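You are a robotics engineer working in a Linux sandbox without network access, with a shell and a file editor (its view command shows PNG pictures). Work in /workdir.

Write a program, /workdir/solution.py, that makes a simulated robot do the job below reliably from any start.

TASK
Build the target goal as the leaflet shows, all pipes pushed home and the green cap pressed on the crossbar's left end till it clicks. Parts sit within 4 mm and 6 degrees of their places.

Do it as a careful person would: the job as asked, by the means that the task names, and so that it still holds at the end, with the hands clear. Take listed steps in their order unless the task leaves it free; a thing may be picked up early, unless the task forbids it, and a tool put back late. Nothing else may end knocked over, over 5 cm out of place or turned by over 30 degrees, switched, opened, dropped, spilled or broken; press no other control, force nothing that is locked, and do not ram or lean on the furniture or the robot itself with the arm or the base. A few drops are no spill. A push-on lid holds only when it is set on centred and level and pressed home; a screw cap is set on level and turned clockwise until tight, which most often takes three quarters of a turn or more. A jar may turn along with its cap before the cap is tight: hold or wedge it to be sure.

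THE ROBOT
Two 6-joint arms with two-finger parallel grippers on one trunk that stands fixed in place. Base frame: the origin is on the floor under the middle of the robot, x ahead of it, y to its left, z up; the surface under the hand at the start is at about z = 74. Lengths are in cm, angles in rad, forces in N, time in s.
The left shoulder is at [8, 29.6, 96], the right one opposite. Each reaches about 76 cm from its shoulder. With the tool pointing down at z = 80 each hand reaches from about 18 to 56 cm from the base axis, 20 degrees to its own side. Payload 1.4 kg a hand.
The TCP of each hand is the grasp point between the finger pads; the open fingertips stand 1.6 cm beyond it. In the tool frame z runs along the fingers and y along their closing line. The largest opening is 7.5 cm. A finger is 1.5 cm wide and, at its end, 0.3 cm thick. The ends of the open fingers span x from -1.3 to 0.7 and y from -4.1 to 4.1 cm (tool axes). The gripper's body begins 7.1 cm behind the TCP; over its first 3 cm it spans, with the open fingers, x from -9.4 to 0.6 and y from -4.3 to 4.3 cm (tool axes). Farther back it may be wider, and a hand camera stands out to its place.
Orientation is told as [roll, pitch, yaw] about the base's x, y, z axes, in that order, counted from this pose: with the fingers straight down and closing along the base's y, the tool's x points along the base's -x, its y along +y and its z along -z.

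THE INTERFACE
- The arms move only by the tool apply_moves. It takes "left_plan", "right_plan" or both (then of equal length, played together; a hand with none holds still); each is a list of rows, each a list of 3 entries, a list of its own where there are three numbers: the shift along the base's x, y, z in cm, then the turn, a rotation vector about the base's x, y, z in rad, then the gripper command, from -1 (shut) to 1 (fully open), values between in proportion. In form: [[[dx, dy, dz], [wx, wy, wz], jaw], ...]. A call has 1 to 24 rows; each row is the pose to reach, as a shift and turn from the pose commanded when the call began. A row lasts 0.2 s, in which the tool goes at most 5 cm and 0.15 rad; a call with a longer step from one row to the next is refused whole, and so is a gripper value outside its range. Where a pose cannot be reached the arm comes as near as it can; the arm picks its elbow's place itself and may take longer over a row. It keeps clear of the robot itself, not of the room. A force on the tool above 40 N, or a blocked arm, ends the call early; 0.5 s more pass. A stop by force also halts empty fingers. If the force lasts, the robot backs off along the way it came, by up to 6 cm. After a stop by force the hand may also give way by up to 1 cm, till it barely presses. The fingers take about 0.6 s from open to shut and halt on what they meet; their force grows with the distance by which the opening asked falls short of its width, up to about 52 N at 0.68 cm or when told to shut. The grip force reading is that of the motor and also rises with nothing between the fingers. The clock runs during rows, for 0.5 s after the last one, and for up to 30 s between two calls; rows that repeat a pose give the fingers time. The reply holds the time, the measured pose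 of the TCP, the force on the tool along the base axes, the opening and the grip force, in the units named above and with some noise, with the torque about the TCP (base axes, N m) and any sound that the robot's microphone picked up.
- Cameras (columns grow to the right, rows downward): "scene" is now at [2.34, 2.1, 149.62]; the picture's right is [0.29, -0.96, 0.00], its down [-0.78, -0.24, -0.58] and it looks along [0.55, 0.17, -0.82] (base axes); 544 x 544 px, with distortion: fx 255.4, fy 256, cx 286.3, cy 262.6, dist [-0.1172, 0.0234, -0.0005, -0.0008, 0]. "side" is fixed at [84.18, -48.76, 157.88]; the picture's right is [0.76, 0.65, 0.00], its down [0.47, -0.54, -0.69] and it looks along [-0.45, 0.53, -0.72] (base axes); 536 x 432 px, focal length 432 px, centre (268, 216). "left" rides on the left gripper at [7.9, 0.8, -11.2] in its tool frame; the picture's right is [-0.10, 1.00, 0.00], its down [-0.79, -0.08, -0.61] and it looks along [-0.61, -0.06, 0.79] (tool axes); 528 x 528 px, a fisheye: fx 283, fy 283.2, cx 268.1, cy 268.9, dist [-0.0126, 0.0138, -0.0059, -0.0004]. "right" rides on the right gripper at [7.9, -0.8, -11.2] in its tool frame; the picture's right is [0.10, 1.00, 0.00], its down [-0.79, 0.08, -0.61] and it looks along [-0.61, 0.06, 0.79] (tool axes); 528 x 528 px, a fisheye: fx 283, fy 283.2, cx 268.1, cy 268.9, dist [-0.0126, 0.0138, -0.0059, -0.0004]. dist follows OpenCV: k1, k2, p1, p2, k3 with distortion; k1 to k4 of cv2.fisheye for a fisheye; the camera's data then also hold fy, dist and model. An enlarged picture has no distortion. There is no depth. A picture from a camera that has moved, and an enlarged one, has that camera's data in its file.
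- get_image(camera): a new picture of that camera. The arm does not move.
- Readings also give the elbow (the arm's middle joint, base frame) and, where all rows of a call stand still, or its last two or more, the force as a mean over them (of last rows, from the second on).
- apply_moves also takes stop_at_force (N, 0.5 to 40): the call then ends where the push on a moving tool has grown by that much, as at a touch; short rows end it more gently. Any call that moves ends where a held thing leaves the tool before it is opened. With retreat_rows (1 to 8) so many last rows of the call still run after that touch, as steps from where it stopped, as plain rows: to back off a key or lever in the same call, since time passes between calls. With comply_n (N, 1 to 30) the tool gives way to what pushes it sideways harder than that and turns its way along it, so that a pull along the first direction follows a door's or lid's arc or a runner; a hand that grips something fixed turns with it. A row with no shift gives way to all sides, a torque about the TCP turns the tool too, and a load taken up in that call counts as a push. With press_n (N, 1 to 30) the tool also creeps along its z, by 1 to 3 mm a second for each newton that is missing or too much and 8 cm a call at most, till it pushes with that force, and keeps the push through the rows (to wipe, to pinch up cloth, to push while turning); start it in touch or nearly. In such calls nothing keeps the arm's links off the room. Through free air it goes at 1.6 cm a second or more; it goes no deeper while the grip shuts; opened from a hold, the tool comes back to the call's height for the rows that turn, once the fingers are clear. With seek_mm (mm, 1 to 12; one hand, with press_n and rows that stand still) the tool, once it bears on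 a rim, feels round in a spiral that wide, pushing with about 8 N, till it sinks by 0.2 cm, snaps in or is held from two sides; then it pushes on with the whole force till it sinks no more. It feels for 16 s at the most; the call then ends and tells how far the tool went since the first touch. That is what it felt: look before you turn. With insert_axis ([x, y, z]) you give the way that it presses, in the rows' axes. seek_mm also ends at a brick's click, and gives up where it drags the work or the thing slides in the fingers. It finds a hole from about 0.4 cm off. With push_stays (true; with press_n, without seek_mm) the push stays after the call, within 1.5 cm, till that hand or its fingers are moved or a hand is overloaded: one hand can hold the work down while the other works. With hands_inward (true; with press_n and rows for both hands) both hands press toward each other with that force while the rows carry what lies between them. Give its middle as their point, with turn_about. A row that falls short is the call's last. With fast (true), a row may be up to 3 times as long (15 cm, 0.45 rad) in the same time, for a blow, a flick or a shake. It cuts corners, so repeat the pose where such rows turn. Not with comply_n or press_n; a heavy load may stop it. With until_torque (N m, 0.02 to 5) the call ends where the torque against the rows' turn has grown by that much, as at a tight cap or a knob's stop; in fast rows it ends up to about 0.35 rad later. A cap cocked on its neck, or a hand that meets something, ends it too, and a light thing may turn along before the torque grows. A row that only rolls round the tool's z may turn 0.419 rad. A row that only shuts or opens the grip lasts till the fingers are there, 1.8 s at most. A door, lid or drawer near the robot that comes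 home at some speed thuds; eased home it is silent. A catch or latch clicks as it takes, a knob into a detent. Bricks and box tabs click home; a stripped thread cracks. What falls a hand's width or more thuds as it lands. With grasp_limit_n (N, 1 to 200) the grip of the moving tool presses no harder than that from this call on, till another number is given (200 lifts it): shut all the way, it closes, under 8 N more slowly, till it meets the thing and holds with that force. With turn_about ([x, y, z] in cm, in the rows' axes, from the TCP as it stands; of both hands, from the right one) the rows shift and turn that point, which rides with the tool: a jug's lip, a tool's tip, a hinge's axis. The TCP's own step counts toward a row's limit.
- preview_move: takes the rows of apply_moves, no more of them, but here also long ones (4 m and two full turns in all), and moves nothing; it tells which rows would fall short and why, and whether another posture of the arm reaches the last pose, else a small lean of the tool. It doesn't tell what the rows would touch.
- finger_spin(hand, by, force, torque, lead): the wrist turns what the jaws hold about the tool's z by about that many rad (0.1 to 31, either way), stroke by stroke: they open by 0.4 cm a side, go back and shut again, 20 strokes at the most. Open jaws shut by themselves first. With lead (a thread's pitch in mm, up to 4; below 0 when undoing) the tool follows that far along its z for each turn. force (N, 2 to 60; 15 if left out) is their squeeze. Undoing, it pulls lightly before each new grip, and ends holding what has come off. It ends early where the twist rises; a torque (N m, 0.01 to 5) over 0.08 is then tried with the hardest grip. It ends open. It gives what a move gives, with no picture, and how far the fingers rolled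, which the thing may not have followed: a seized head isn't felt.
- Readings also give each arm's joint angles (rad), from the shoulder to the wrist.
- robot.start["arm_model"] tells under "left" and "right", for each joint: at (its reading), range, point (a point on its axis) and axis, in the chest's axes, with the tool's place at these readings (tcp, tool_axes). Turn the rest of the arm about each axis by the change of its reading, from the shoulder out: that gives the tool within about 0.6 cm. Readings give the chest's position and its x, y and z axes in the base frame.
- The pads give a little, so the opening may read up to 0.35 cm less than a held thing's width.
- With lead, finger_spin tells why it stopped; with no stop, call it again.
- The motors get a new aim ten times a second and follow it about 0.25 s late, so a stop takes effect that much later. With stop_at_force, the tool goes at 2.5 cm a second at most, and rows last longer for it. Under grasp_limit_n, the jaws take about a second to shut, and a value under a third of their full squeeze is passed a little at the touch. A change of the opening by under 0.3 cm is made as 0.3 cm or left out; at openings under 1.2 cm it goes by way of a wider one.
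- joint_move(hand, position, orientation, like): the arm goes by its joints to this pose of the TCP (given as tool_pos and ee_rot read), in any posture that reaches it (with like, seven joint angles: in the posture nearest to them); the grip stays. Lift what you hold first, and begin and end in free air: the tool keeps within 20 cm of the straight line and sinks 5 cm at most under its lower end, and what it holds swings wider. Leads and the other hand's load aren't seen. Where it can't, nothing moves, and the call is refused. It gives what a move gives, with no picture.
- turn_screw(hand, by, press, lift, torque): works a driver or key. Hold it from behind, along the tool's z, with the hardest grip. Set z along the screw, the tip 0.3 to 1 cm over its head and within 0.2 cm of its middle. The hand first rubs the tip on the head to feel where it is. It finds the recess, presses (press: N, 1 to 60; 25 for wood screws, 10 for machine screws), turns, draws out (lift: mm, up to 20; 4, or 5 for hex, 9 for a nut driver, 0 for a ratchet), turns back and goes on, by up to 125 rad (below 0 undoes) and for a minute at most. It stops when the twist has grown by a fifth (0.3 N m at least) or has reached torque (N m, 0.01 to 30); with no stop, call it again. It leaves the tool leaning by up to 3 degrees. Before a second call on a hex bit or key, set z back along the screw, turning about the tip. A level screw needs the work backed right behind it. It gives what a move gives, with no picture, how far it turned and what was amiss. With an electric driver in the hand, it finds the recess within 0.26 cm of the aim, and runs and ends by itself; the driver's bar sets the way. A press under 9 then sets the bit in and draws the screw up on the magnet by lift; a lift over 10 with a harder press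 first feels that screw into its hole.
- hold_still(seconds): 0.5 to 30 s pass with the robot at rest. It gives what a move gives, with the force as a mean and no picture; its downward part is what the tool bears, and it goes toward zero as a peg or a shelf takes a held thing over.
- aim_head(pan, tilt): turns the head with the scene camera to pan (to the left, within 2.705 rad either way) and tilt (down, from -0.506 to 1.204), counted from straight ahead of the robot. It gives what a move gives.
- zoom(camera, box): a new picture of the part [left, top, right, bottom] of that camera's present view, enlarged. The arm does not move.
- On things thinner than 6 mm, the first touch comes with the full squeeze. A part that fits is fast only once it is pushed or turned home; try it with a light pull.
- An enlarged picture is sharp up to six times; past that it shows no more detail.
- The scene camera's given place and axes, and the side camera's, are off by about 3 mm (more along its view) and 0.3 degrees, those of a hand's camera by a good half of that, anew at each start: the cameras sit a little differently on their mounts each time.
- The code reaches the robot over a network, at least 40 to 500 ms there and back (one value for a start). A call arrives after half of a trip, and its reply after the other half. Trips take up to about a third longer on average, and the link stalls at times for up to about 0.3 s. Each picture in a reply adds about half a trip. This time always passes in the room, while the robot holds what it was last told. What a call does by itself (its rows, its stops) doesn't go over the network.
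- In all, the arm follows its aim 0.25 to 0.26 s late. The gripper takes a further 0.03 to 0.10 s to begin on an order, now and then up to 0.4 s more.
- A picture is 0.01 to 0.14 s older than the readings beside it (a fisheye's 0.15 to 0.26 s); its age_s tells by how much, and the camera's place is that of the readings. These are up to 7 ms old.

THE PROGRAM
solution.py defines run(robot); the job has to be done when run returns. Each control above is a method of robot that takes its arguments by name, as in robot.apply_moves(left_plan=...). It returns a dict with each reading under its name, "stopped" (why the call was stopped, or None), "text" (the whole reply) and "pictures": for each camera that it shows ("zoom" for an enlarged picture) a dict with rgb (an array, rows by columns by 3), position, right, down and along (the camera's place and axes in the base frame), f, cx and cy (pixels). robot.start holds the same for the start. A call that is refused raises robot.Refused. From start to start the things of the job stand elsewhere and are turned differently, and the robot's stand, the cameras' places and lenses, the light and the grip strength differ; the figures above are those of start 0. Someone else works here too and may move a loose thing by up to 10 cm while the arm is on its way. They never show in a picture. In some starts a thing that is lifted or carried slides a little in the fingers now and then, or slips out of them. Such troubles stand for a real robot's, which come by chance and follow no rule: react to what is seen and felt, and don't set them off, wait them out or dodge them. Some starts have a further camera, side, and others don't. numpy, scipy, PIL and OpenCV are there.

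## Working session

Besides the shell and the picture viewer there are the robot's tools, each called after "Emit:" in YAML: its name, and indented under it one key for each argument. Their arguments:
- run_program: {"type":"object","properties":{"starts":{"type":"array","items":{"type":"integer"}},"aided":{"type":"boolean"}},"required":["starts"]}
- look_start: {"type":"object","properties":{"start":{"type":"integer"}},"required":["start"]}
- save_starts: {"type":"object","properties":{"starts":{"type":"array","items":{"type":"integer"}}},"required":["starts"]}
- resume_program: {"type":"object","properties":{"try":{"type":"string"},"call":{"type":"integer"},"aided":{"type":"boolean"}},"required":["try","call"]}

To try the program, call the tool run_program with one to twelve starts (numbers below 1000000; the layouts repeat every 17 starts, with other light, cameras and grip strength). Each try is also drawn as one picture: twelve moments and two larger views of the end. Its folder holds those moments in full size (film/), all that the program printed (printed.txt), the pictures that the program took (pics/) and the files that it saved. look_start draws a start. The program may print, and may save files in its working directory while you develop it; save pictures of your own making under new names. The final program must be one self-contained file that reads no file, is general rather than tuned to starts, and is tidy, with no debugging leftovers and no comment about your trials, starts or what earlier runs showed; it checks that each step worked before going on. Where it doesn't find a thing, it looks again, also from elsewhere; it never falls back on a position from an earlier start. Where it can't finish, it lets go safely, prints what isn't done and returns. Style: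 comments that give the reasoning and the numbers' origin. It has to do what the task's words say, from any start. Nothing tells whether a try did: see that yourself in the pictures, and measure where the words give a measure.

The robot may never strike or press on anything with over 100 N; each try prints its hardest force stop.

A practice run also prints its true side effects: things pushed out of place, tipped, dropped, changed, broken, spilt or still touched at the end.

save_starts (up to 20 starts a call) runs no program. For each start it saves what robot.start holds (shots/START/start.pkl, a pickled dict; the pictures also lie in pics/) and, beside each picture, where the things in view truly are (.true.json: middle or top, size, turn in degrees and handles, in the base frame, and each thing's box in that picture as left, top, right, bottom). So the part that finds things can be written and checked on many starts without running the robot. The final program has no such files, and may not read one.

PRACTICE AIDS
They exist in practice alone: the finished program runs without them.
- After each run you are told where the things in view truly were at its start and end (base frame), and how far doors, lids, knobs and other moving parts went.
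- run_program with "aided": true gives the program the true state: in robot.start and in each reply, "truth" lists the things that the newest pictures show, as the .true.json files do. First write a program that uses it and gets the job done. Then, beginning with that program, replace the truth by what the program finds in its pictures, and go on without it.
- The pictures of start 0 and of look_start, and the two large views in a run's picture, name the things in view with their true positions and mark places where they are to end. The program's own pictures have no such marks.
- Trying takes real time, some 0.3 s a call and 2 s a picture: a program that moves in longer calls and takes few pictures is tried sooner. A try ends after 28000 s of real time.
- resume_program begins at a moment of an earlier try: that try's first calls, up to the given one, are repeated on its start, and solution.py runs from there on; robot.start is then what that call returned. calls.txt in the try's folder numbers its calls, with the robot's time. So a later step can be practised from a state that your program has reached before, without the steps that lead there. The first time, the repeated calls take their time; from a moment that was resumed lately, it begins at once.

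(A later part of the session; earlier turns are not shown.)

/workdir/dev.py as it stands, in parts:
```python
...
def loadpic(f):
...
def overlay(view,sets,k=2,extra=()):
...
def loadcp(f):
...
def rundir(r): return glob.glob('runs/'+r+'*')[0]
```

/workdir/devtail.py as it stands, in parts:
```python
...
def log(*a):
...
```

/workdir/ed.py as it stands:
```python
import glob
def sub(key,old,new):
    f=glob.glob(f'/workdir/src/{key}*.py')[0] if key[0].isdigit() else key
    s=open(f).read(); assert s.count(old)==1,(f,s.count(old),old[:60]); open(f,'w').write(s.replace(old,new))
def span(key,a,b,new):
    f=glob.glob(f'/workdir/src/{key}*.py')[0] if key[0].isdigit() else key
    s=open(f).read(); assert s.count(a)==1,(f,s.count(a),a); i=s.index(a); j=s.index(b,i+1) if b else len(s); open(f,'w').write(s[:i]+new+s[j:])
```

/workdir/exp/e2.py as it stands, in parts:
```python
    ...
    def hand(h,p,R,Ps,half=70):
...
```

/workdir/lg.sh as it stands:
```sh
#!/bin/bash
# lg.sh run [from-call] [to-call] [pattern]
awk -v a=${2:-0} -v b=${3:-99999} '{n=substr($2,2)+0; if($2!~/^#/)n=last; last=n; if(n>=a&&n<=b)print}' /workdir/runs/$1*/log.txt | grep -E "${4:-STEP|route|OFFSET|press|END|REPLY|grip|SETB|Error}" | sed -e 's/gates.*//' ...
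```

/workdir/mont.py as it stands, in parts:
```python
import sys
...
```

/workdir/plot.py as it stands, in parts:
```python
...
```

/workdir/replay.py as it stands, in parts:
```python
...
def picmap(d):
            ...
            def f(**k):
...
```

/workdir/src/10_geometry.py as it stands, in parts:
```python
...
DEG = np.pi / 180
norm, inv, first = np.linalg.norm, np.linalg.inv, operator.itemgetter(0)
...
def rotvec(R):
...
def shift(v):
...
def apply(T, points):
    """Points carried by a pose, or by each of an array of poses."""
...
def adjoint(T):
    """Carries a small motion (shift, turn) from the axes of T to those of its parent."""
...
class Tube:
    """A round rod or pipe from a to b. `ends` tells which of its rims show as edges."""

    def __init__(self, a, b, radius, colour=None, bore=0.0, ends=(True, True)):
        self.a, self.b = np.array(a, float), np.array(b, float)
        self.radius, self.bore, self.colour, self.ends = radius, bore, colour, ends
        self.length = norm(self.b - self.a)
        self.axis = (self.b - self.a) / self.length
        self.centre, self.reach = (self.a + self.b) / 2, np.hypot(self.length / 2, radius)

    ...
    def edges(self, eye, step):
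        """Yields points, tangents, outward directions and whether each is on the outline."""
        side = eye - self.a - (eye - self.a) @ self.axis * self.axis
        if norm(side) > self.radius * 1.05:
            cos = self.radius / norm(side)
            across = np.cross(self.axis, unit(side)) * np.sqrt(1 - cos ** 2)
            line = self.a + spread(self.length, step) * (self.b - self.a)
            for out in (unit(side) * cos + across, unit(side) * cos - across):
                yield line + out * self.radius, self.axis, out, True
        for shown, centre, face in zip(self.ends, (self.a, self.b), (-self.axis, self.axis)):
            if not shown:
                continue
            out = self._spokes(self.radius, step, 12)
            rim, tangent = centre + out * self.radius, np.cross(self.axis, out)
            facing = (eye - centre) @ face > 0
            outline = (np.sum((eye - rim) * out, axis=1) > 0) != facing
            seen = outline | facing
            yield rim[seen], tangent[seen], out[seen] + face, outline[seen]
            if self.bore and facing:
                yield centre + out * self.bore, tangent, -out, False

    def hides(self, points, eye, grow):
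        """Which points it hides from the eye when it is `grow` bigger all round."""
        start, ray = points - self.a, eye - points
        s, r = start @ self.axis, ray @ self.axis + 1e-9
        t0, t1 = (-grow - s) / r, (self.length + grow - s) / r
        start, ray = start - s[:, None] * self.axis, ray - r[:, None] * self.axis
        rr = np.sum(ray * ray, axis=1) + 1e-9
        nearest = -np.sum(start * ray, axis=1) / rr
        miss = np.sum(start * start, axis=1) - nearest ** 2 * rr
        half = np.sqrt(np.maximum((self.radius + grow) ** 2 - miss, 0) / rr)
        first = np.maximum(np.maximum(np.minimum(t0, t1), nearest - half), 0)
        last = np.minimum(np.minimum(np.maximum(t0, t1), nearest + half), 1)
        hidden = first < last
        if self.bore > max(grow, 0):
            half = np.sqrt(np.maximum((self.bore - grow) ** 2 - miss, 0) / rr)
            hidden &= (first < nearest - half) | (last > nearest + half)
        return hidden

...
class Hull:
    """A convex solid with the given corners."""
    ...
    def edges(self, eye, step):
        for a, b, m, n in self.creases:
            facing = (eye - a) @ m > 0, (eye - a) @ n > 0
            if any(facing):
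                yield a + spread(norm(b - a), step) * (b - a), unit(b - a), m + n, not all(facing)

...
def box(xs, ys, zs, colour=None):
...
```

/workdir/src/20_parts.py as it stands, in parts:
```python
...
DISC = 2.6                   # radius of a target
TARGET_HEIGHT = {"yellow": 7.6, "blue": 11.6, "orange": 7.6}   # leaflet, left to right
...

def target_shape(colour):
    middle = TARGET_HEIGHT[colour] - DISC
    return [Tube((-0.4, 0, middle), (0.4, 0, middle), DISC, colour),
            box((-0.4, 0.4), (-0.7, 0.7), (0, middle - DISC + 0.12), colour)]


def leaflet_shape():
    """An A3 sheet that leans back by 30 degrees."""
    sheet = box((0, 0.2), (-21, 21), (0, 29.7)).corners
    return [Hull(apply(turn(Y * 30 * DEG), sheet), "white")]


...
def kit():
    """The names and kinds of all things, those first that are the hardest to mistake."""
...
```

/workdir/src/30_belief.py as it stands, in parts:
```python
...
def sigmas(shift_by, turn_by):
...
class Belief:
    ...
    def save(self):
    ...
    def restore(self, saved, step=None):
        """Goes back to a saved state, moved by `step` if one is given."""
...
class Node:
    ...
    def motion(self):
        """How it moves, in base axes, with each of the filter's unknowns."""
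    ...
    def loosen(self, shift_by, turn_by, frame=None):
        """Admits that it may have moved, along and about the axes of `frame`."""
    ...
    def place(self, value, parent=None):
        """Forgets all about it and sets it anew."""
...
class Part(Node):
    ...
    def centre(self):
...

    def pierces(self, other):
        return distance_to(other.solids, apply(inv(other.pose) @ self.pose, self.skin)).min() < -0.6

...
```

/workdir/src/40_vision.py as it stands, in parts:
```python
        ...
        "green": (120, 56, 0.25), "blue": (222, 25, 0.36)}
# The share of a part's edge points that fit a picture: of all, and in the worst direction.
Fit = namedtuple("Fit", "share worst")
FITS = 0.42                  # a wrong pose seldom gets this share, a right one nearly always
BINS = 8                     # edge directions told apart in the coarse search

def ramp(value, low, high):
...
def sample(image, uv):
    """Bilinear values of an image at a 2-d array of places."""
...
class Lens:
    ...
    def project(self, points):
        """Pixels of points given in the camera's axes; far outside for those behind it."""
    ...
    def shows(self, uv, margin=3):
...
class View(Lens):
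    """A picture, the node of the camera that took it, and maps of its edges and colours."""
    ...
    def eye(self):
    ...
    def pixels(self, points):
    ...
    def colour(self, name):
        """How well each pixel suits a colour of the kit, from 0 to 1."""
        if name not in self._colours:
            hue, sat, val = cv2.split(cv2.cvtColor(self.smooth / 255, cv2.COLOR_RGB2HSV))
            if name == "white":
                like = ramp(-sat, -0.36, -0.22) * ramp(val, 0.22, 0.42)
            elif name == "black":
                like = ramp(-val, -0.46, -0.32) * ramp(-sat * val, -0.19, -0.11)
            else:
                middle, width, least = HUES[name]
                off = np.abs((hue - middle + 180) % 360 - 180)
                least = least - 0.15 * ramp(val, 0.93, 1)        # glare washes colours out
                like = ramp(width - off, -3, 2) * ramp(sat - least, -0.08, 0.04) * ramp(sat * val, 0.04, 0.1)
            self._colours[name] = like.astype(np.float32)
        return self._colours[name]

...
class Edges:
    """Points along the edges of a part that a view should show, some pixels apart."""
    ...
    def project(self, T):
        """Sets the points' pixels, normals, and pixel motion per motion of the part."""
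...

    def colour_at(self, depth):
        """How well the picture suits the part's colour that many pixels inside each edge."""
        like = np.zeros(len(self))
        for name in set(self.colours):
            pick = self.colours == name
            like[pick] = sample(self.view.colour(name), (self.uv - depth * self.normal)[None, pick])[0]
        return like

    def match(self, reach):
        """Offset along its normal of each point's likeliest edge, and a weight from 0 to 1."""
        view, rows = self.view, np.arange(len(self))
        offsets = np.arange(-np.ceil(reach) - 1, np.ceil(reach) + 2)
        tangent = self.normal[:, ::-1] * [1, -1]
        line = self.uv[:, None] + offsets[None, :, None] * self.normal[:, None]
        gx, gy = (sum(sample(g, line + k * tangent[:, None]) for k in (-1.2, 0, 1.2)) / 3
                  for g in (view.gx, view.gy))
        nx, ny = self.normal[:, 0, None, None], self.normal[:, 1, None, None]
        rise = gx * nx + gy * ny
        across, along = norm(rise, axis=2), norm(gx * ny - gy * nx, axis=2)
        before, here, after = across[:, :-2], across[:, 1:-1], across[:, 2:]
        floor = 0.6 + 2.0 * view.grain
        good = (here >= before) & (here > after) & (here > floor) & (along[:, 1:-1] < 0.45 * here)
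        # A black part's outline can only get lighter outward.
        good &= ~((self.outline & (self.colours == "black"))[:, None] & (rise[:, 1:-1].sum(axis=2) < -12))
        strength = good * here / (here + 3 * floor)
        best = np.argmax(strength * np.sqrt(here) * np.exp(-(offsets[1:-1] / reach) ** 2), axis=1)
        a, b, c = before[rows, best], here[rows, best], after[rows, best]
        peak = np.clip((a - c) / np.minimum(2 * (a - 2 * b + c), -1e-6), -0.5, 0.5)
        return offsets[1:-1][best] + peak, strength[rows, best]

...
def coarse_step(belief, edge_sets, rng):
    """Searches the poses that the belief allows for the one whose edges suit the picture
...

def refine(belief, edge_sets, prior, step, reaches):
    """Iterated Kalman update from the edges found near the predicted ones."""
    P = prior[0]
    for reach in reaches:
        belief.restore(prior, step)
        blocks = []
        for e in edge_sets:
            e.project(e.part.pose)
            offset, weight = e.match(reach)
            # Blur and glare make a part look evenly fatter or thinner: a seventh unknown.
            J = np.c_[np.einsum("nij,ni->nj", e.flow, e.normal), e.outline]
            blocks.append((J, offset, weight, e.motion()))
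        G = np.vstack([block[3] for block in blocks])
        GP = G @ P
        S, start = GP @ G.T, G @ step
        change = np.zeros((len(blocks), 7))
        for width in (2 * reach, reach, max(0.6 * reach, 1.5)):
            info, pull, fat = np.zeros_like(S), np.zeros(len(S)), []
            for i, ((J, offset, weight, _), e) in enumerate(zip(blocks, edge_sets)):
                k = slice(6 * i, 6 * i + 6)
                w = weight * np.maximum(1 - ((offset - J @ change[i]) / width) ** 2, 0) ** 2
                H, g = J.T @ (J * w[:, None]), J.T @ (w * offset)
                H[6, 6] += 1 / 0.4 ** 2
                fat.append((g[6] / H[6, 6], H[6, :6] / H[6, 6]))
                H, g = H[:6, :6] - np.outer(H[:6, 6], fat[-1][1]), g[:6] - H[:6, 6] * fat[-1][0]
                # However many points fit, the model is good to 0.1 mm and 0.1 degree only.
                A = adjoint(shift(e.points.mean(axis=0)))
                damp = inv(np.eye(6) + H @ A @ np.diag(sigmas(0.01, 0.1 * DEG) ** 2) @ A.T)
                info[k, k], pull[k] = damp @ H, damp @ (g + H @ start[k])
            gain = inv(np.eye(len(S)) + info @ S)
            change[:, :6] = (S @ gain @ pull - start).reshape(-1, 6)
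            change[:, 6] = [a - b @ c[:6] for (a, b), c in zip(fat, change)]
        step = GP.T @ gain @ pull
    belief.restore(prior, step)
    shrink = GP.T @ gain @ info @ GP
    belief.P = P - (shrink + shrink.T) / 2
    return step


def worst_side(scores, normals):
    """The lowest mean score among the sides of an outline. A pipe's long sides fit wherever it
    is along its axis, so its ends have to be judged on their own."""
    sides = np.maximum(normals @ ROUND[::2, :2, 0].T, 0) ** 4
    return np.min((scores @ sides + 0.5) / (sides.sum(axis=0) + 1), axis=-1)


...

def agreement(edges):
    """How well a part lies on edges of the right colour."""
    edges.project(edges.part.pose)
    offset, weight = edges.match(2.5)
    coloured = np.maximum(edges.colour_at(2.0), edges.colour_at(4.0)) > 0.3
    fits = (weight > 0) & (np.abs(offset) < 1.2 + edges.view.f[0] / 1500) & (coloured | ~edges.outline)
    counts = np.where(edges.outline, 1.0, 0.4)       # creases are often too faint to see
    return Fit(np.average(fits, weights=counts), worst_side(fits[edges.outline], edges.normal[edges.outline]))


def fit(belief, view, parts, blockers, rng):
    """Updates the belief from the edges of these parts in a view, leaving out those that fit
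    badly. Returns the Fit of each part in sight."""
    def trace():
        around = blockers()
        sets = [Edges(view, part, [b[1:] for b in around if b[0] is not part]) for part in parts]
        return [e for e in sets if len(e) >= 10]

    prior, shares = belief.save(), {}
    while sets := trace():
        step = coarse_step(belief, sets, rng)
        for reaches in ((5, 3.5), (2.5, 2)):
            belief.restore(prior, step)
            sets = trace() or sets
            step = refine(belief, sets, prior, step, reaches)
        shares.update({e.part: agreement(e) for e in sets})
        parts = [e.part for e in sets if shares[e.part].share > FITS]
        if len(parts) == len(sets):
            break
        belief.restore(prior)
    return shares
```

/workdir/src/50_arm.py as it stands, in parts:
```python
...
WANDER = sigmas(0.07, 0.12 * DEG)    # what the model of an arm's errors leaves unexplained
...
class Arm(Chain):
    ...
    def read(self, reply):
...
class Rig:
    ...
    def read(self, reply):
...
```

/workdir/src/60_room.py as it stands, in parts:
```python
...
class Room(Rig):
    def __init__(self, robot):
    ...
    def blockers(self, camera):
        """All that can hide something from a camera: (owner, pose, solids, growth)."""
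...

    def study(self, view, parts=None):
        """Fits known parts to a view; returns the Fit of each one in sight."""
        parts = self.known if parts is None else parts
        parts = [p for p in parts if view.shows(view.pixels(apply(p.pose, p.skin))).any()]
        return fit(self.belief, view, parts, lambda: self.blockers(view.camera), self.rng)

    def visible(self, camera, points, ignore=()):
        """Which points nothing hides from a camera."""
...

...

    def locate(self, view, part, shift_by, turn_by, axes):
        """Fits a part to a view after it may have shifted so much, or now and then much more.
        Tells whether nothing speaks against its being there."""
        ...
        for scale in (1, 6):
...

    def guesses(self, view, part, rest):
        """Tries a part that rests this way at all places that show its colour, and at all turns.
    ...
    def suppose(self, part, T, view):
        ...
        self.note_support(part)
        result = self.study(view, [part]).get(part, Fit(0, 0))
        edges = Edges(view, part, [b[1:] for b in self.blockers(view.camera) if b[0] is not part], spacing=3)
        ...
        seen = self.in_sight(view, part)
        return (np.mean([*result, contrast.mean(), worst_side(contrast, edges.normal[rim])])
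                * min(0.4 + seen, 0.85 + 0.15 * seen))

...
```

View /workdir/tmp/a.png

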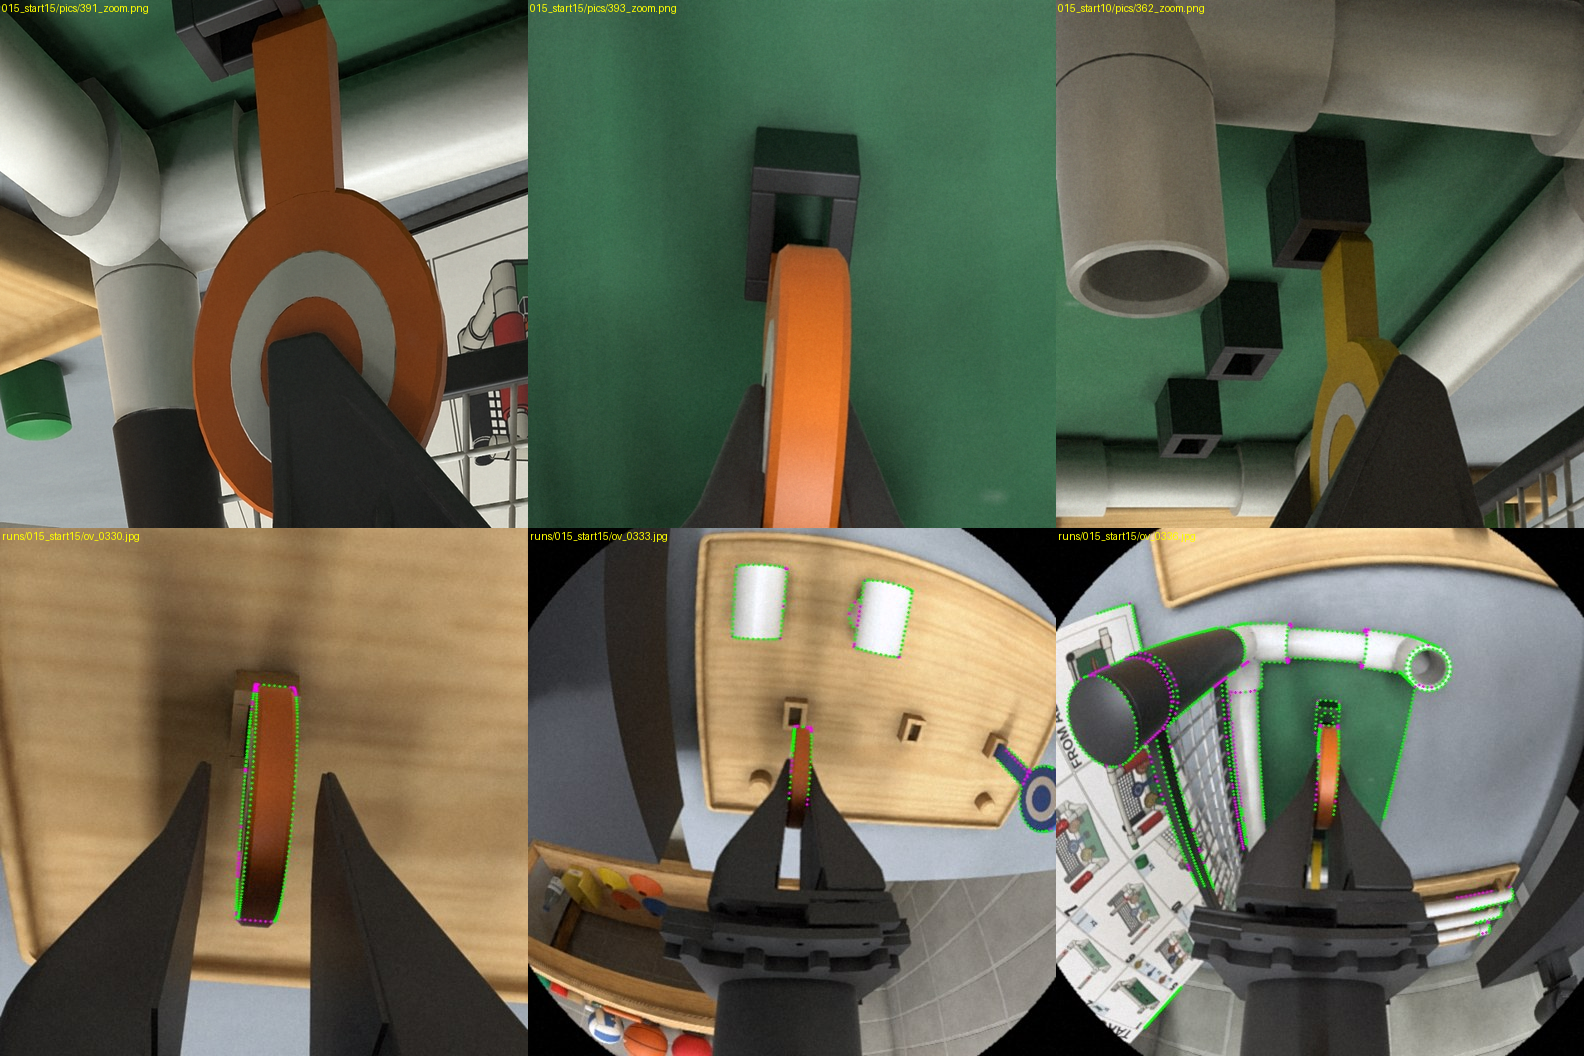

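```bash
cd /workdir && cp -r src tmp/src_015 && python3 - <<'E'
from ed import *
# --- geometry: chamfers
sub('10','''    def __init__(self, a, b, radius, colour=None, bore=0.0, ends=(True, True)):
        self.a, self.b = np.array(a, float), np.array(b, float)
        self.radius, self.bore, self.colour, self.ends = radius, bore, colour, ends
''','''    def __init__(self, a, b, radius, colour=None, bore=0.0, ends=(True, True), chamfer=0.0):
        self.a, self.b = np.array(a, float), np.array(b, float)
        self.radius, self.bore, self.chamfer = radius, bore, chamfer
        self.colour, self.ends = colour, ends
''')
sub('10','''            seen = outline | facing
''','''            seen = outline | facing
            outer = (np.sum((eye - rim) * (out + face), axis=1) > 0) == facing
            rim -= self.chamfer * np.where((outer & outline)[:, None], face, out)
''')
sub('10','''            if any(facing):
''','''            if any(facing) and not (all(facing) and m @ n > 0.5):     # blunt creases don't show
''')
span('20','def target_shape','def leaflet_shape','''def target_shape(colour):
    """A disc with a white ring on each face, on a stem with a tapered tip."""
    middle = TARGET_HEIGHT[colour] - DISC
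    stem = box((-0.4, 0.4), (-0.7, 0.7), (0.3, middle - DISC + 0.2)).corners
    return [Tube((-0.4, 0, middle), (0.4, 0, middle), DISC, colour, chamfer=0.1),
            Tube((-0.41, 0, middle), (0.41, 0, middle), 1.8, "white", 1.05),
            Hull([*stem, *itertools.product((-0.3, 0.3), (-0.6, 0.6), [0])], colour)]


''')
# --- vision
sub('40','''# The share of a part's edge points that fit a picture: of all, and in the worst direction.
Fit = namedtuple("Fit", "share worst")
''','''# The share of a part's edge points that fit a picture, the same on its worst side, and their number.
Fit = namedtuple("Fit", "share worst points")
''')
sub('40','ramp(val, 0.22, 0.42)','ramp(val, 0.15, 0.33)')
span('40','    def colour_at(self','    def match(self','''    def colour_at(self, offsets):
        """How well the picture suits the part's colour at these offsets along each normal."""
        like = np.zeros((len(self), len(offsets)))
        for name in set(self.colours):
            pick = self.colours == name
            like[pick] = sample(self.view.colour(name), self.across(offsets)[pick])
        return like

    def across(self, offsets):
        return self.uv[:, None] + offsets[None, :, None] * self.normal[:, None]

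''')
sub('40','''        line = self.uv[:, None] + offsets[None, :, None] * self.normal[:, None]
''','''        line = self.across(offsets)
''')
sub('40','''        # A black part's outline can only get lighter outward.
        good &= ~((self.outline & (self.colours == "black"))[:, None] & (rise[:, 1:-1].sum(axis=2) < -12))
''','''        # An outline has the part's colour inside it, and that of a black part can't darken outward.
        coloured = np.maximum(*(self.colour_at(offsets[1:-1] - depth) for depth in (2, 4))) > 0.3
        darkens = (self.colours == "black")[:, None] & (rise[:, 1:-1].sum(axis=2) < -12)
        good &= ~self.outline[:, None] | coloured & ~darkens
''')
span('40','def refine(','def worst_side','''def refine(belief, edge_sets, prior, step, reaches):
    """Iterated Kalman update from the edges found near the predicted ones."""
    P = prior[0]
    for reach in reaches:
        belief.restore(prior, step)
        blocks = []
        for e in edge_sets:
            e.project(e.part.pose)
            # Blur, glare and shading make a part look a little fatter, shifted or squashed. No
            # number of points averages that out, so these are five more unknowns.
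            nx, ny = e.normal.T
            J = np.c_[np.einsum("nij,ni->nj", e.flow, e.normal),
                      e.outline, nx, ny, nx * nx - ny * ny, 2 * nx * ny]
            blocks.append((J, *e.match(reach)))
        G = np.vstack([e.motion() for e in edge_sets])
        GP = G @ P
        S, start = GP @ G.T, G @ step
        change = np.zeros((len(blocks), 11))
        for width in (2 * reach, reach, max(0.6 * reach, 1.5)):
            info, pull, biases = np.zeros_like(S), np.zeros(len(S)), []
            for i, ((J, offset, weight), e) in enumerate(zip(blocks, edge_sets)):
                k = slice(6 * i, 6 * i + 6)
                w = weight * np.maximum(1 - ((offset - J @ change[i]) / width) ** 2, 0) ** 2
                sums = (J.T * w) @ np.c_[J, offset]
                biases.append(inv(sums[6:, 6:11] + np.diag(EDGE_BIAS ** -2)) @ sums[6:])
                sums = sums[:6] - sums[:6, 6:11] @ biases[-1]
                H, g = sums[:, :6], sums[:, 11]
                # The model, too, is only good to 0.1 mm and 0.1 degree.
                A = adjoint(shift(e.points.mean(axis=0)))
                damp = inv(np.eye(6) + H @ A @ np.diag(sigmas(0.01, 0.1 * DEG) ** 2) @ A.T)
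                info[k, k], pull[k] = damp @ H, damp @ (g + H @ start[k])
            gain = inv(np.eye(len(S)) + info @ S)
            change[:, :6] = (S @ gain @ pull - start).reshape(-1, 6)
            change[:, 6:] = [bias[:, 11] - bias[:, :6] @ c[:6] for bias, c in zip(biases, change)]
        step = GP.T @ gain @ pull
    belief.restore(prior, step)
    shrink = GP.T @ gain @ info @ GP
    belief.P = P - (shrink + shrink.T) / 2
    return step


''')
sub('40','''BINS = 8 ''','''EDGE_BIAS = np.array([0.4, 0.25, 0.25, 0.2, 0.2])    # pixels, see refine()
BINS = 8 ''')
span('40','def agreement(',None,'''def agreement(edges):
    """How well a part lies on the edges of a view."""
    edges.project(edges.part.pose)
    offset, weight = edges.match(2.5)
    fits, rim = (weight > 0) & (np.abs(offset) < 1.2 + edges.view.f[0] / 1500), edges.outline
    counts = np.where(rim, 1.0, 0.4)                 # creases are often too faint to see
    return Fit(np.average(fits, weights=counts), worst_side(fits[rim], edges.normal[rim]), len(fits))


def overall(fits):
    """One Fit for several: a geometric mean, so that a good one can't make up for a bad one."""
    if not fits:
        return Fit(0.5, 0.3, 0)
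    share, worst, points = np.array(list(fits)).T
    means = np.exp(np.average(np.log(np.maximum([share, worst], 0.05)), 1, np.minimum(points, 80)))
    return Fit(*means, points.sum())


def fit(belief, views, parts, blockers, rng):
    """Updates the belief from the edges of these parts in all the views at once, leaving out
    parts that fit badly. Returns the Fit of each part in sight."""
    def trace():
        sets = [Edges(view, part, [b[1:] for b in around if b[0] is not part])
                for view in views for around in [blockers(view.camera)] for part in parts]
        return [e for e in sets if len(e) >= 10]

    prior, results = belief.save(), {}
    while sets := trace():
        step = coarse_step(belief, sets, rng)
        for reaches in ((5, 3.5), (2.5, 2)):
            belief.restore(prior, step)
            sets = trace() or sets
            step = refine(belief, sets, prior, step, reaches)
        seen = [part for part in parts if any(e.part is part for e in sets)]
        results.update({part: overall([agreement(e) for e in sets if e.part is part]) for part in seen})
        parts = [part for part in seen if results[part].share > FITS]
        if parts == seen:
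            break
        belief.restore(prior)
    return results


''')
# --- belief
sub('30','''    def pierces(self, other):''','''    def unsettle(self, scale=1.0):
        """Admits a multiple of the shift (cm) and turn (degrees) that commonly goes unnoticed."""
        if self.holder:          # the pads leave it free to slide and swing between them
            shift_by, turn_by, axes = (0.15, 0.02, 0.15), (0.3, 2, 0.3), self.holder.hand.pose
        elif self.parent:        # seated on the goal
            shift_by, turn_by, axes = 0.04, 0.3, shift(self.centre)
        else:
            shift_by, turn_by, axes = (0.12, 0.12, 0.03), (0.2, 0.2, 1.2), shift(self.centre)
        self.loosen(np.multiply(shift_by, scale), np.multiply(turn_by, scale * DEG), axes)

    def pierces(self, other):''')
# --- room
span('60','    def study(self','    def visible(','''    def study(self, views, parts):
        """Fits parts to views taken from where the cameras now are; returns each one's Fit."""
        parts = [p for p in parts if any(v.shows(v.pixels(apply(p.pose, p.skin))).any() for v in views)]
        return fit(self.belief, views, parts, self.blockers, self.rng)

''')
span('60','    def locate(self','    def guesses(','''    def refit(self, views, parts, unsettle):
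        """As study(), but a fit can lock on to the wrong edges, and things do shift. So it supposes
        in turn hardly any shift, a common one and a big one, and keeps what suits best."""
        saved, trials = self.belief.save(), []
        for scale, handicap, enough in ((0.15, 0, 1.15), (1, 0.02, 0.8), (6, 0.2, 0)):
            self.belief.restore(saved)
            unsettle(scale)
            results = self.study(views, parts)
            share, worst, _ = overall(results.values())
            trials.append((share + worst / 2 - handicap, self.belief.save(), results))
            score, state, results = max(trials, key=first)
            if score > enough or not results:
                break
        self.belief.restore(state)
        return results

    def orient(self, view, parts):
        """Finds where a camera is among parts that rest, allowing for a nudge to the frame."""
        def unsettle(scale):
            self.frame.loosen(np.array([0.15, 0.15, 0.01]) * scale, Z * 0.6 * DEG * scale)
            if view.camera is not self.scene:
                view.camera.parent.loosen(WANDER[:3] * scale, WANDER[3:] * scale)

        return self.refit([view], parts, unsettle)

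    def locate(self, views, part, landmarks=None):
        """Measures where a part is among others; returns the Fit of the part."""
        for view in views:
            self.orient(view, [other for other in landmarks or self.known if other is not part])
        return overall(self.refit(views, [part], part.unsettle).values())

''')
sub('60','''self.study(view, [part]).get(part, Fit(0, 0))''','''self.study([view], [part]).get(part, Fit(0, 0, 0))''')
sub('60','''np.mean([*result, contrast''','''np.mean([*result[:2], contrast''')
E
cat > tmp/t1.py <<'E'
from dev import *
Tube.chamfer=0.
def case(run,n,name,cams,reps=1,loose=0):
    job=loadcp(f'tmp/st_{run}_{n}.pkl'); calls,pm=picmap(rundir(run))
    for p,(nn,k) in zip(job.parts,kit()): p.kind=k; p.solids=k.solids
    part=[p for p in job.parts if p.name==name and (p.holder or loose)][0]
    views=[View(loadpic(pm[n+i]),job.cameras[c],job.balances[c]) for i,c in enumerate(cams)]
    st=job.study
    def s2(v,ps):
        t=time.time(); r=st(v,ps); print('   ',' '.join('%s:%d/%d'%(p.name[:5],x[0]*100,x[1]*100) for p,x in r.items()),'%.1fs'%(time.time()-t)); return r
    job.study=s2
    for _ in range(reps):
        T0=inv(job.frame.pose)@part.pose; r=job.locate(views,part,[p for p in job.known if p.fitted] if len(cams)>1 else None); D=inv(T0)@inv(job.frame.pose)@part.pose
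        print(run,n,np.array(r),D[:3,3],rotvec(D[:3,:3])/DEG)
    return [overlay(v,[Edges(v,p,[x[1:] for x in job.blockers(v.camera) if x[0] is not p]) for p in job.known],k=1) for v in views]
def show(ims,cols=3):
    ims=[cv2.resize(i,(528,528)) for i in ims]; ims+=[0*ims[0]]*(-len(ims)%cols)
    Image.fromarray(np.vstack([np.hstack(ims[i:i+cols]) for i in range(0,len(ims),cols)])).save('tmp/a.png')
E
python3 - <<'E'
exec(open('tmp/t1.py').read())
show(case('015_start10',321,'yellow target',['right','left'])+case('015_start10',933,'long pipe',['right','left'])+case('015_start15',349,'orange target',['right','left'],2))
E
```

```text
    frame:90/84 0.1s
    frame:85/68 net:88/50 0.1s
    yello:20/5 0.1s
    yello:72/43 0.2s
015_start10 321 [  0.725   0.438 509.   ] [ 0.459  0.035 -0.183] [-0.218 -1.084 -0.68 ]
    frame:96/49 0.1s
    frame:95/50 blue :62/7 orang:73/24 0.1s
    frame:94/50 blue :66/7 orang:70/24 0.1s
    long :87/24 0.1s
    long :96/50 0.1s
015_start10 933 [  0.964   0.5   361.   ] [ 0.1   -0.176  0.355] [-1.308 -0.921  0.081]
    frame:93/87 0.1s
    frame:47/5 net:65/50 0.1s
    frame:47/5 net:48/25 0.1s
    frame:47/5 net:46/23 0.1s
    orang:18/15 0.1s
    orang:17/14 0.1s
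    orang:19/5 0.1s
015_start15 349 [  0.181   0.152 598.   ] [-0.054 -0.034 -0.007] [-0.052  0.025 -0.006]
    frame:93/86 0.1s
    frame:47/5 net:62/50 0.1s
    frame:47/5 net:48/25 0.1s
    frame:47/5 net:46/23 0.1s
    orang:17/13 0.1s
    orang:17/13 0.1s
    orang:24/12 0.1s
015_start15 349 [  0.177   0.137 589.   ] [-0.009 -0.006 -0.001] [-0.032  0.009 -0.006]
```

View /workdir/tmp/a.png

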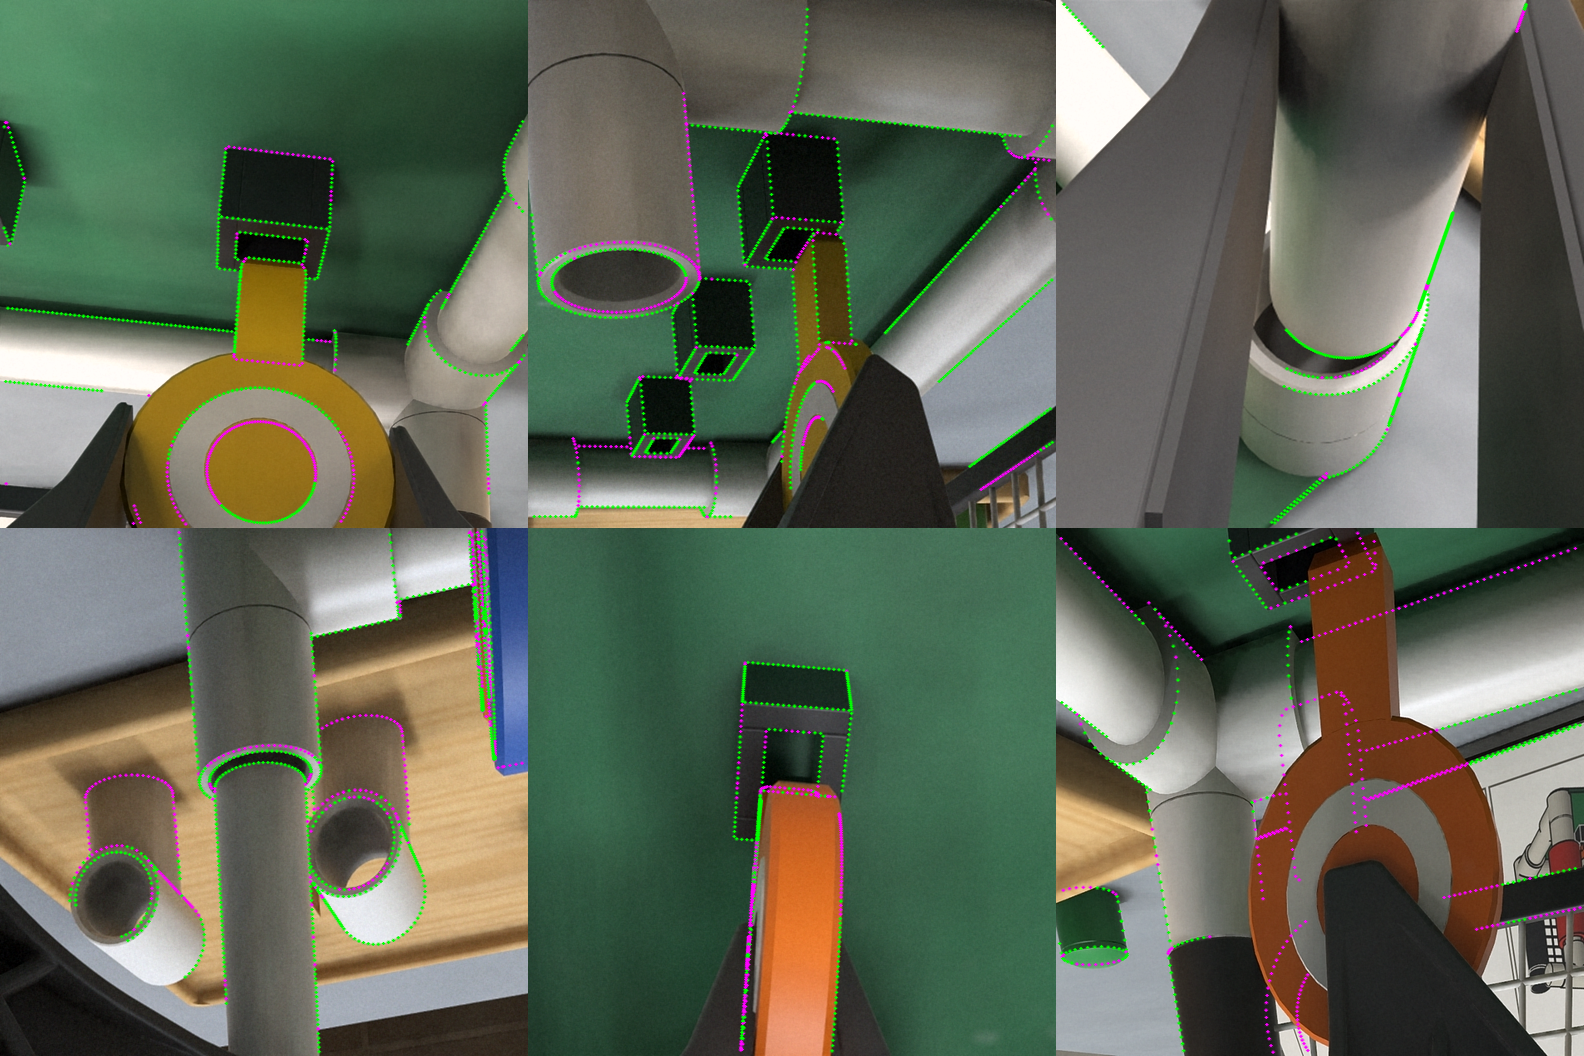

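```bash
cd /workdir && python3 - <<'E'
from ed import *
sub('10','''        start, ray = points - self.a, eye - points
''','''        start, ray, grow = points - self.a, eye - points, grow - self.chamfer / 2
''')
sub('20','1.8, "white", 1.05','1.77, "white", 1.0')
sub('tmp/t1.py','''    return [overlay''','''    if 'target' in name:
      for v in views:
        e=Edges(v,part,[x[1:] for x in job.blockers(v.camera) if x[0] is not part]); o,w=e.match(5); r=norm(e.points[:,1:]-part.solids[0].centre[1:],axis=1); sc=v.f[0]/norm(part.centre-v.eye)
        print('   resid',[(k,round(float(np.median(o[m&(w>0)])/sc),3)) for k,m in dict(inner=r<1.3,ring=abs(r-1.8)<.2,rim=abs(r-2.55)<.07,stem=(r>2.8)&(e.points[:,2]>.35),tip=e.points[:,2]<.01,taper=abs(e.points[:,2]-.15)<.14).items() if (m&(w>0)).any()])
    return [overlay''')
E
python3 - <<'E'
exec(open('tmp/t1.py').read())
im=case('015_start10',321,'yellow target',['right','left'],2)+case('015_start15',336,'orange target',['right'])
a=loadcp('tmp/st_015_start15_336.pkl'); b=loadcp('tmp/st_015_start15_349.pkl'); b.right.part.place(a.right.part.value,b.right.hand); b.right.part.unsettle(1)
_l=loadcp; loadcp=lambda f:b
im+=case('015_start15',349,'orange target',['right','left'],2); loadcp=_l
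show(im+case('015_start10',302,'yellow target',['right']))
E
```

```text
    frame:90/84 0.1s
    frame:85/68 net:88/50 0.1s
    yello:18/12 0.1s
    yello:62/30 0.2s
    yello:62/30 0.1s
015_start10 321 [  0.623   0.304 551.   ] [ 0.465  0.041 -0.299] [-0.031 -1.338 -0.216]
    frame:89/78 0.1s
    frame:86/68 net:91/50 0.1s
    yello:61/30 0.0s
    yello:62/31 0.1s
    yello:61/30 0.1s
015_start10 321 [  0.611   0.305 531.   ] [ 0.     0.004 -0.001] [-0.013 -0.011 -0.038]
   resid [('inner', -0.021), ('ring', -0.056), ('rim', 0.004), ('stem', 0.004), ('taper', -0.002)]
   resid [('inner', -0.005), ('ring', -0.041), ('rim', -0.016), ('stem', -0.011), ('taper', -0.057)]
    leafl:98/50 frame:82/56 net:85/69 cross:66/45 long :86/44 long :65/7 black:57/11 0.2s
    leafl:96/50 frame:82/57 net:84/69 cross:66/45 long :86/44 long :65/7 black:57/9 0.2s
    orang:50/24 0.0s
    orang:47/32 0.0s
    orang:57/25 0.0s
015_start15 336 [  0.506   0.242 119.   ] [-0.022 -0.066 -0.023] [-0.856  0.209  0.026]
   resid [('inner', 0.067), ('ring', 0.084), ('rim', 0.022), ('stem', 0.16), ('tip', 0.044), ('taper', 0.026)]
    frame:90/56 0.1s
    frame:60/5 net:83/50 0.1s
    frame:56/5 net:59/33 0.1s
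    frame:61/5 net:73/50 0.1s
    orang:62/30 0.1s
    orang:66/35 0.1s
015_start15 349 [  0.66    0.354 640.   ] [-0.073  0.114 -0.095] [ 0.314 -0.127  0.174]
    frame:88/45 0.1s
    frame:89/45 0.1s
    frame:59/5 net:77/50 0.1s
    frame:58/5 net:60/39 0.1s
    frame:62/5 net:69/50 0.1s
    orang:66/27 0.1s
    orang:67/35 0.1s
015_start15 349 [  0.67   0.35 638.  ] [-0.026  0.011  0.003] [0.068 0.055 0.24 ]
   resid [('inner', 0.012), ('ring', 0.013), ('rim', 0.009), ('stem', 0.007), ('tip', 0.026), ('taper', 0.001)]
   resid [('inner', 0.042), ('ring', 0.006), ('rim', 0.046), ('stem', 0.006), ('tip', -0.119), ('taper', -0.042)]
    leafl:96/81 frame:71/51 net:89/67 orang:86/73 tee:68/40 green:73/29 black:67/12 0.1s
    leafl:96/81 frame:71/51 net:89/67 orang:84/57 tee:68/36 green:73/29 black:66/10 0.2s
    yello:76/40 0.0s
    yello:69/33 0.0s
015_start10 302 [  0.764   0.401 208.   ] [-0.147  0.035 -0.163] [ 0.569 -0.006 -0.018]
   resid [('inner', -0.05), ('ring', -0.047), ('rim', 0.018), ('stem', -0.015), ('tip', -0.041), ('taper', -0.038)]
```

View /workdir/tmp/a.png

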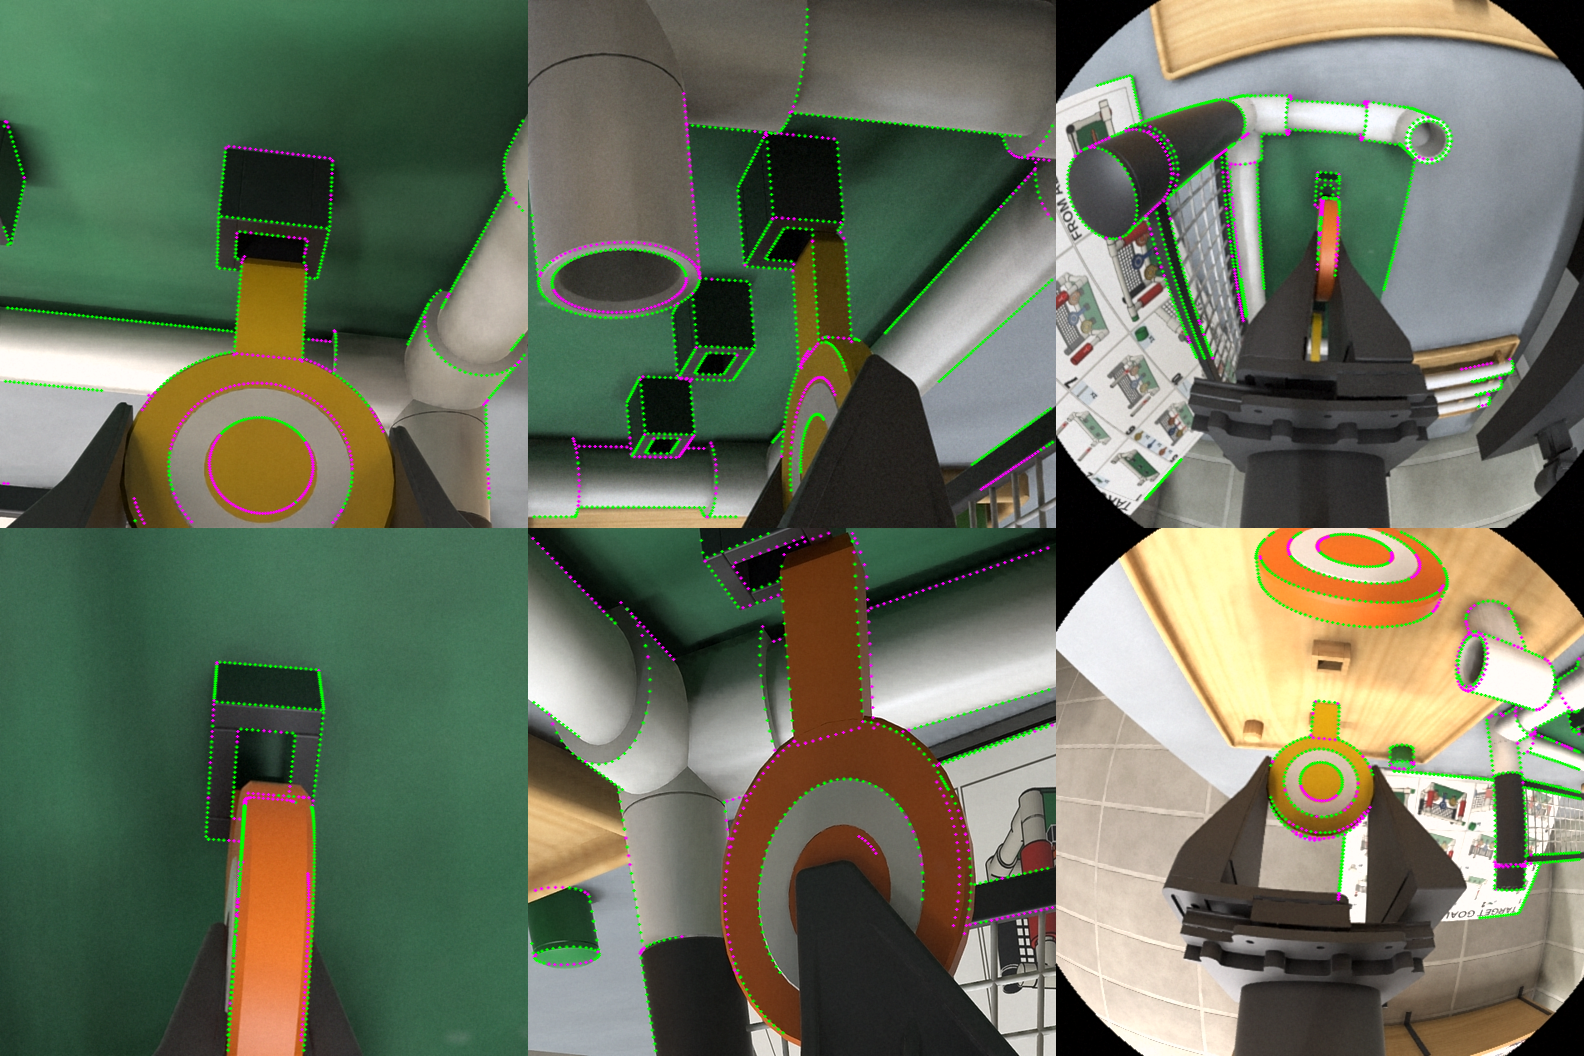

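```bash
cd /workdir && cat dimfit.py; python3 - <<'E'
import pickle
st=pickle.load(open('runs/015_start10/start.pkl','rb'))
print({t['name']:t['size'] for t in st['truth']})
E
W=100 ./lg.sh 015_start10 780 850 'view (left|right) f[0-9]*.*(orange|blue)' | head -40
```

```text
import sys; sys.path.insert(0,'/workdir')
from dev import *
from scipy.spatial import cKDTree
def dimfit(B,items,prm,blockers,reaches=(8,6,5,4,3,2.5,2,2),sig=.3):
    """items: list of (part, shapefn, views)"""
    keys=list(prm); prior=B.save(); n=len(B.P); step=np.zeros(n); p0=np.array([prm[k] for k in keys])
    for reach in reaches:
        rows=[];r=[];W=[]
        for part,fn,views in items: part.solids=fn(prm)
        for part,fn,views in items:
            class Rec(dict):
                used=set()
                def __getitem__(s,k): s.used.add(k); return dict.__getitem__(s,k)
            rec=Rec(prm); base=fn(rec); alts={k:fn({**prm,k:prm[k]+1e-4}) for k in rec.used}
            for v in views:
                part.solids=base; e=Edges(v,part,blockers(v,part))
                if len(e)<5: continue
                off,w=e.match(reach); J=np.zeros((len(e),n+len(keys))); Jn=np.einsum('nij,ni->nj',e.flow,e.normal); J[:,:n]=Jn@e.motion()
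                for k,s in alts.items():
                    part.solids=s; e2=Edges(v,part); d,i=cKDTree(e2.points).query(e.points)
                    J[:,n+keys.index(k)]=np.sum((e2.points[i]-e.points)*Jn[:,:3],1)*1e4*(d<1e-3)
                part.solids=base
                rows.append(J);r.append(off);W.append(w)
        J=np.vstack(rows);r=np.concatenate(r);W=np.concatenate(W)
        P=np.zeros((n+len(keys),)*2);P[:n,:n]=prior[0];P[n:,n:]=np.eye(len(keys))*sig**2
        cur=np.r_[step,np.array([prm[k] for k in keys])-p0]; d=np.zeros(len(cur))
        for it in range(4):
            w=W/(1+((r-J@d)/(reach/3))**2); H=J.T@(J*w[:,None]); G=np.linalg.inv(np.eye(len(P))+H@P)
            d=P@G@(J.T@(w*r)+H@cur)-cur
        cur+=d; step=cur[:n]; B.restore(prior,step)
        for k,v in zip(keys,p0+cur[n:]): prm[k]=v
    sd=np.sqrt(np.diag(P@G))[n:]
    for part,fn,views in items: part.solids=fn(prm)
    print('  '.join(f'{k}={prm[k]:.3f}({s:.3f})' for k,s in zip(keys,sd)),'med',np.median(np.abs(r[W>0])))
{'goal frame': [27.9, 14.9, 5.9], 'long pipe': [2.1, 2.1, 17.0], 'short pipe': [2.1, 2.1, 13.0], 'post pad': [4.0, 4.0, 11.0], 'tee fitting': [4.4, 3.0, 5.4], 'slip cap': [2.9, 2.9, 2.2], 'net panel': [28.0, 3.0, 8.0], 'yellow target': [5.4, 0.8, 7.7], 'blue target': [5.4, 0.8, 11.7], 'orange target': [5.4, 0.8, 7.7], 'crossbar': [2.9, 2.9, 33.6]}
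#782 view right f283 orange:83/50
#785 view left f283 leafle:95/51 frame:60/9 net:90/70 yellow:73/48 blueta:84/46 orange:66/50 tee:87/
#786 view right f1310 frame:92/74 orange:37/12
#787 view left f833 frame:66/1 net:92/50 orange:58/6
#789 view right f1267 frame:92/84 orange:62/31
#790 view left f833 frame:56/1 net:83/50 orange:58/4
#792 view right f1225 frame:93/85 orange:70/33
#793 view left f833 frame:52/1 net:79/50 orange:57/6
#795 view right f1203 frame:92/62 orange:70/34
#796 view left f833 frame:53/1 net:82/50 orange:60/10
#798 view right f1147 frame:92/74 orange:70/18
#799 view left f833 frame:55/1 net:86/50 orange:72/20
#807 view left f480 leafle:100/50 frame:66/1 net:80/50 blueta:91/52 blackc:76/50
#807 view left f480 orange:65/27
#808 view right f674 orange:67/11
#808 view right f674 orange:70/21
#815 view right f534 blueta:88/63
#817 view right f283 leafle:99/94 frame:77/32 net:100/50 blueta:85/56 greenc:93/73
#820 view right f283 blueta:86/66
#823 view right f283 frame:84/78 net:79/59 yellow:87/73 orange:83/69 crossb:44/33 tee:61/37 blackc:6
#823 view right f283 blueta:76/55
#826 view left f283 leafle:97/85 frame:62/28 net:90/75 yellow:88/52 blueta:75/50 orange:46/24 tee:73
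#827 view right f929 frame:87/68 yellow:68/50 blueta:84/3 orange:57/33
#828 view left f291 frame:77/34 net:78/50 yellow:54/9 blueta:81/50 orange:68/41
#830 view right f868 frame:85/62 yellow:74/50 blueta:87/3 orange:62/39
#831 view left f291 frame:79/38 net:78/50 yellow:70/17 blueta:75/25 orange:68/24
#833 view right f855 frame:86/65 yellow:77/50 blueta:86/3 orange:66/44
#834 view left f291 frame:79/38 net:82/50 yellow:72/30 blueta:73/19 orange:72/46
#836 view right f859 frame:78/36 yellow:78/50 blueta:84/3 orange:64/41
#837 view left f291 frame:79/38 net:73/50 yellow:72/33 blueta:72/25 orange:70/35
#840 view right f848 frame:70/20 yellow:75/50 blueta:87/50 orange:59/34
#841 view left f291 frame:79/33 net:88/50 yellow:75/33 blueta:75/24 orange:68/34
#849 view left f253 leafle:92/50 frame:72/27 net:86/50 yellow:74/44 orange:68/46 tee:62/42 tee:56/19
#849 view left f253 blueta:82/41
#850 view right f452 frame:89/70 net:86/40 yellow:71/22 orange:78/50
#850 view right f452 blueta:81/60
```

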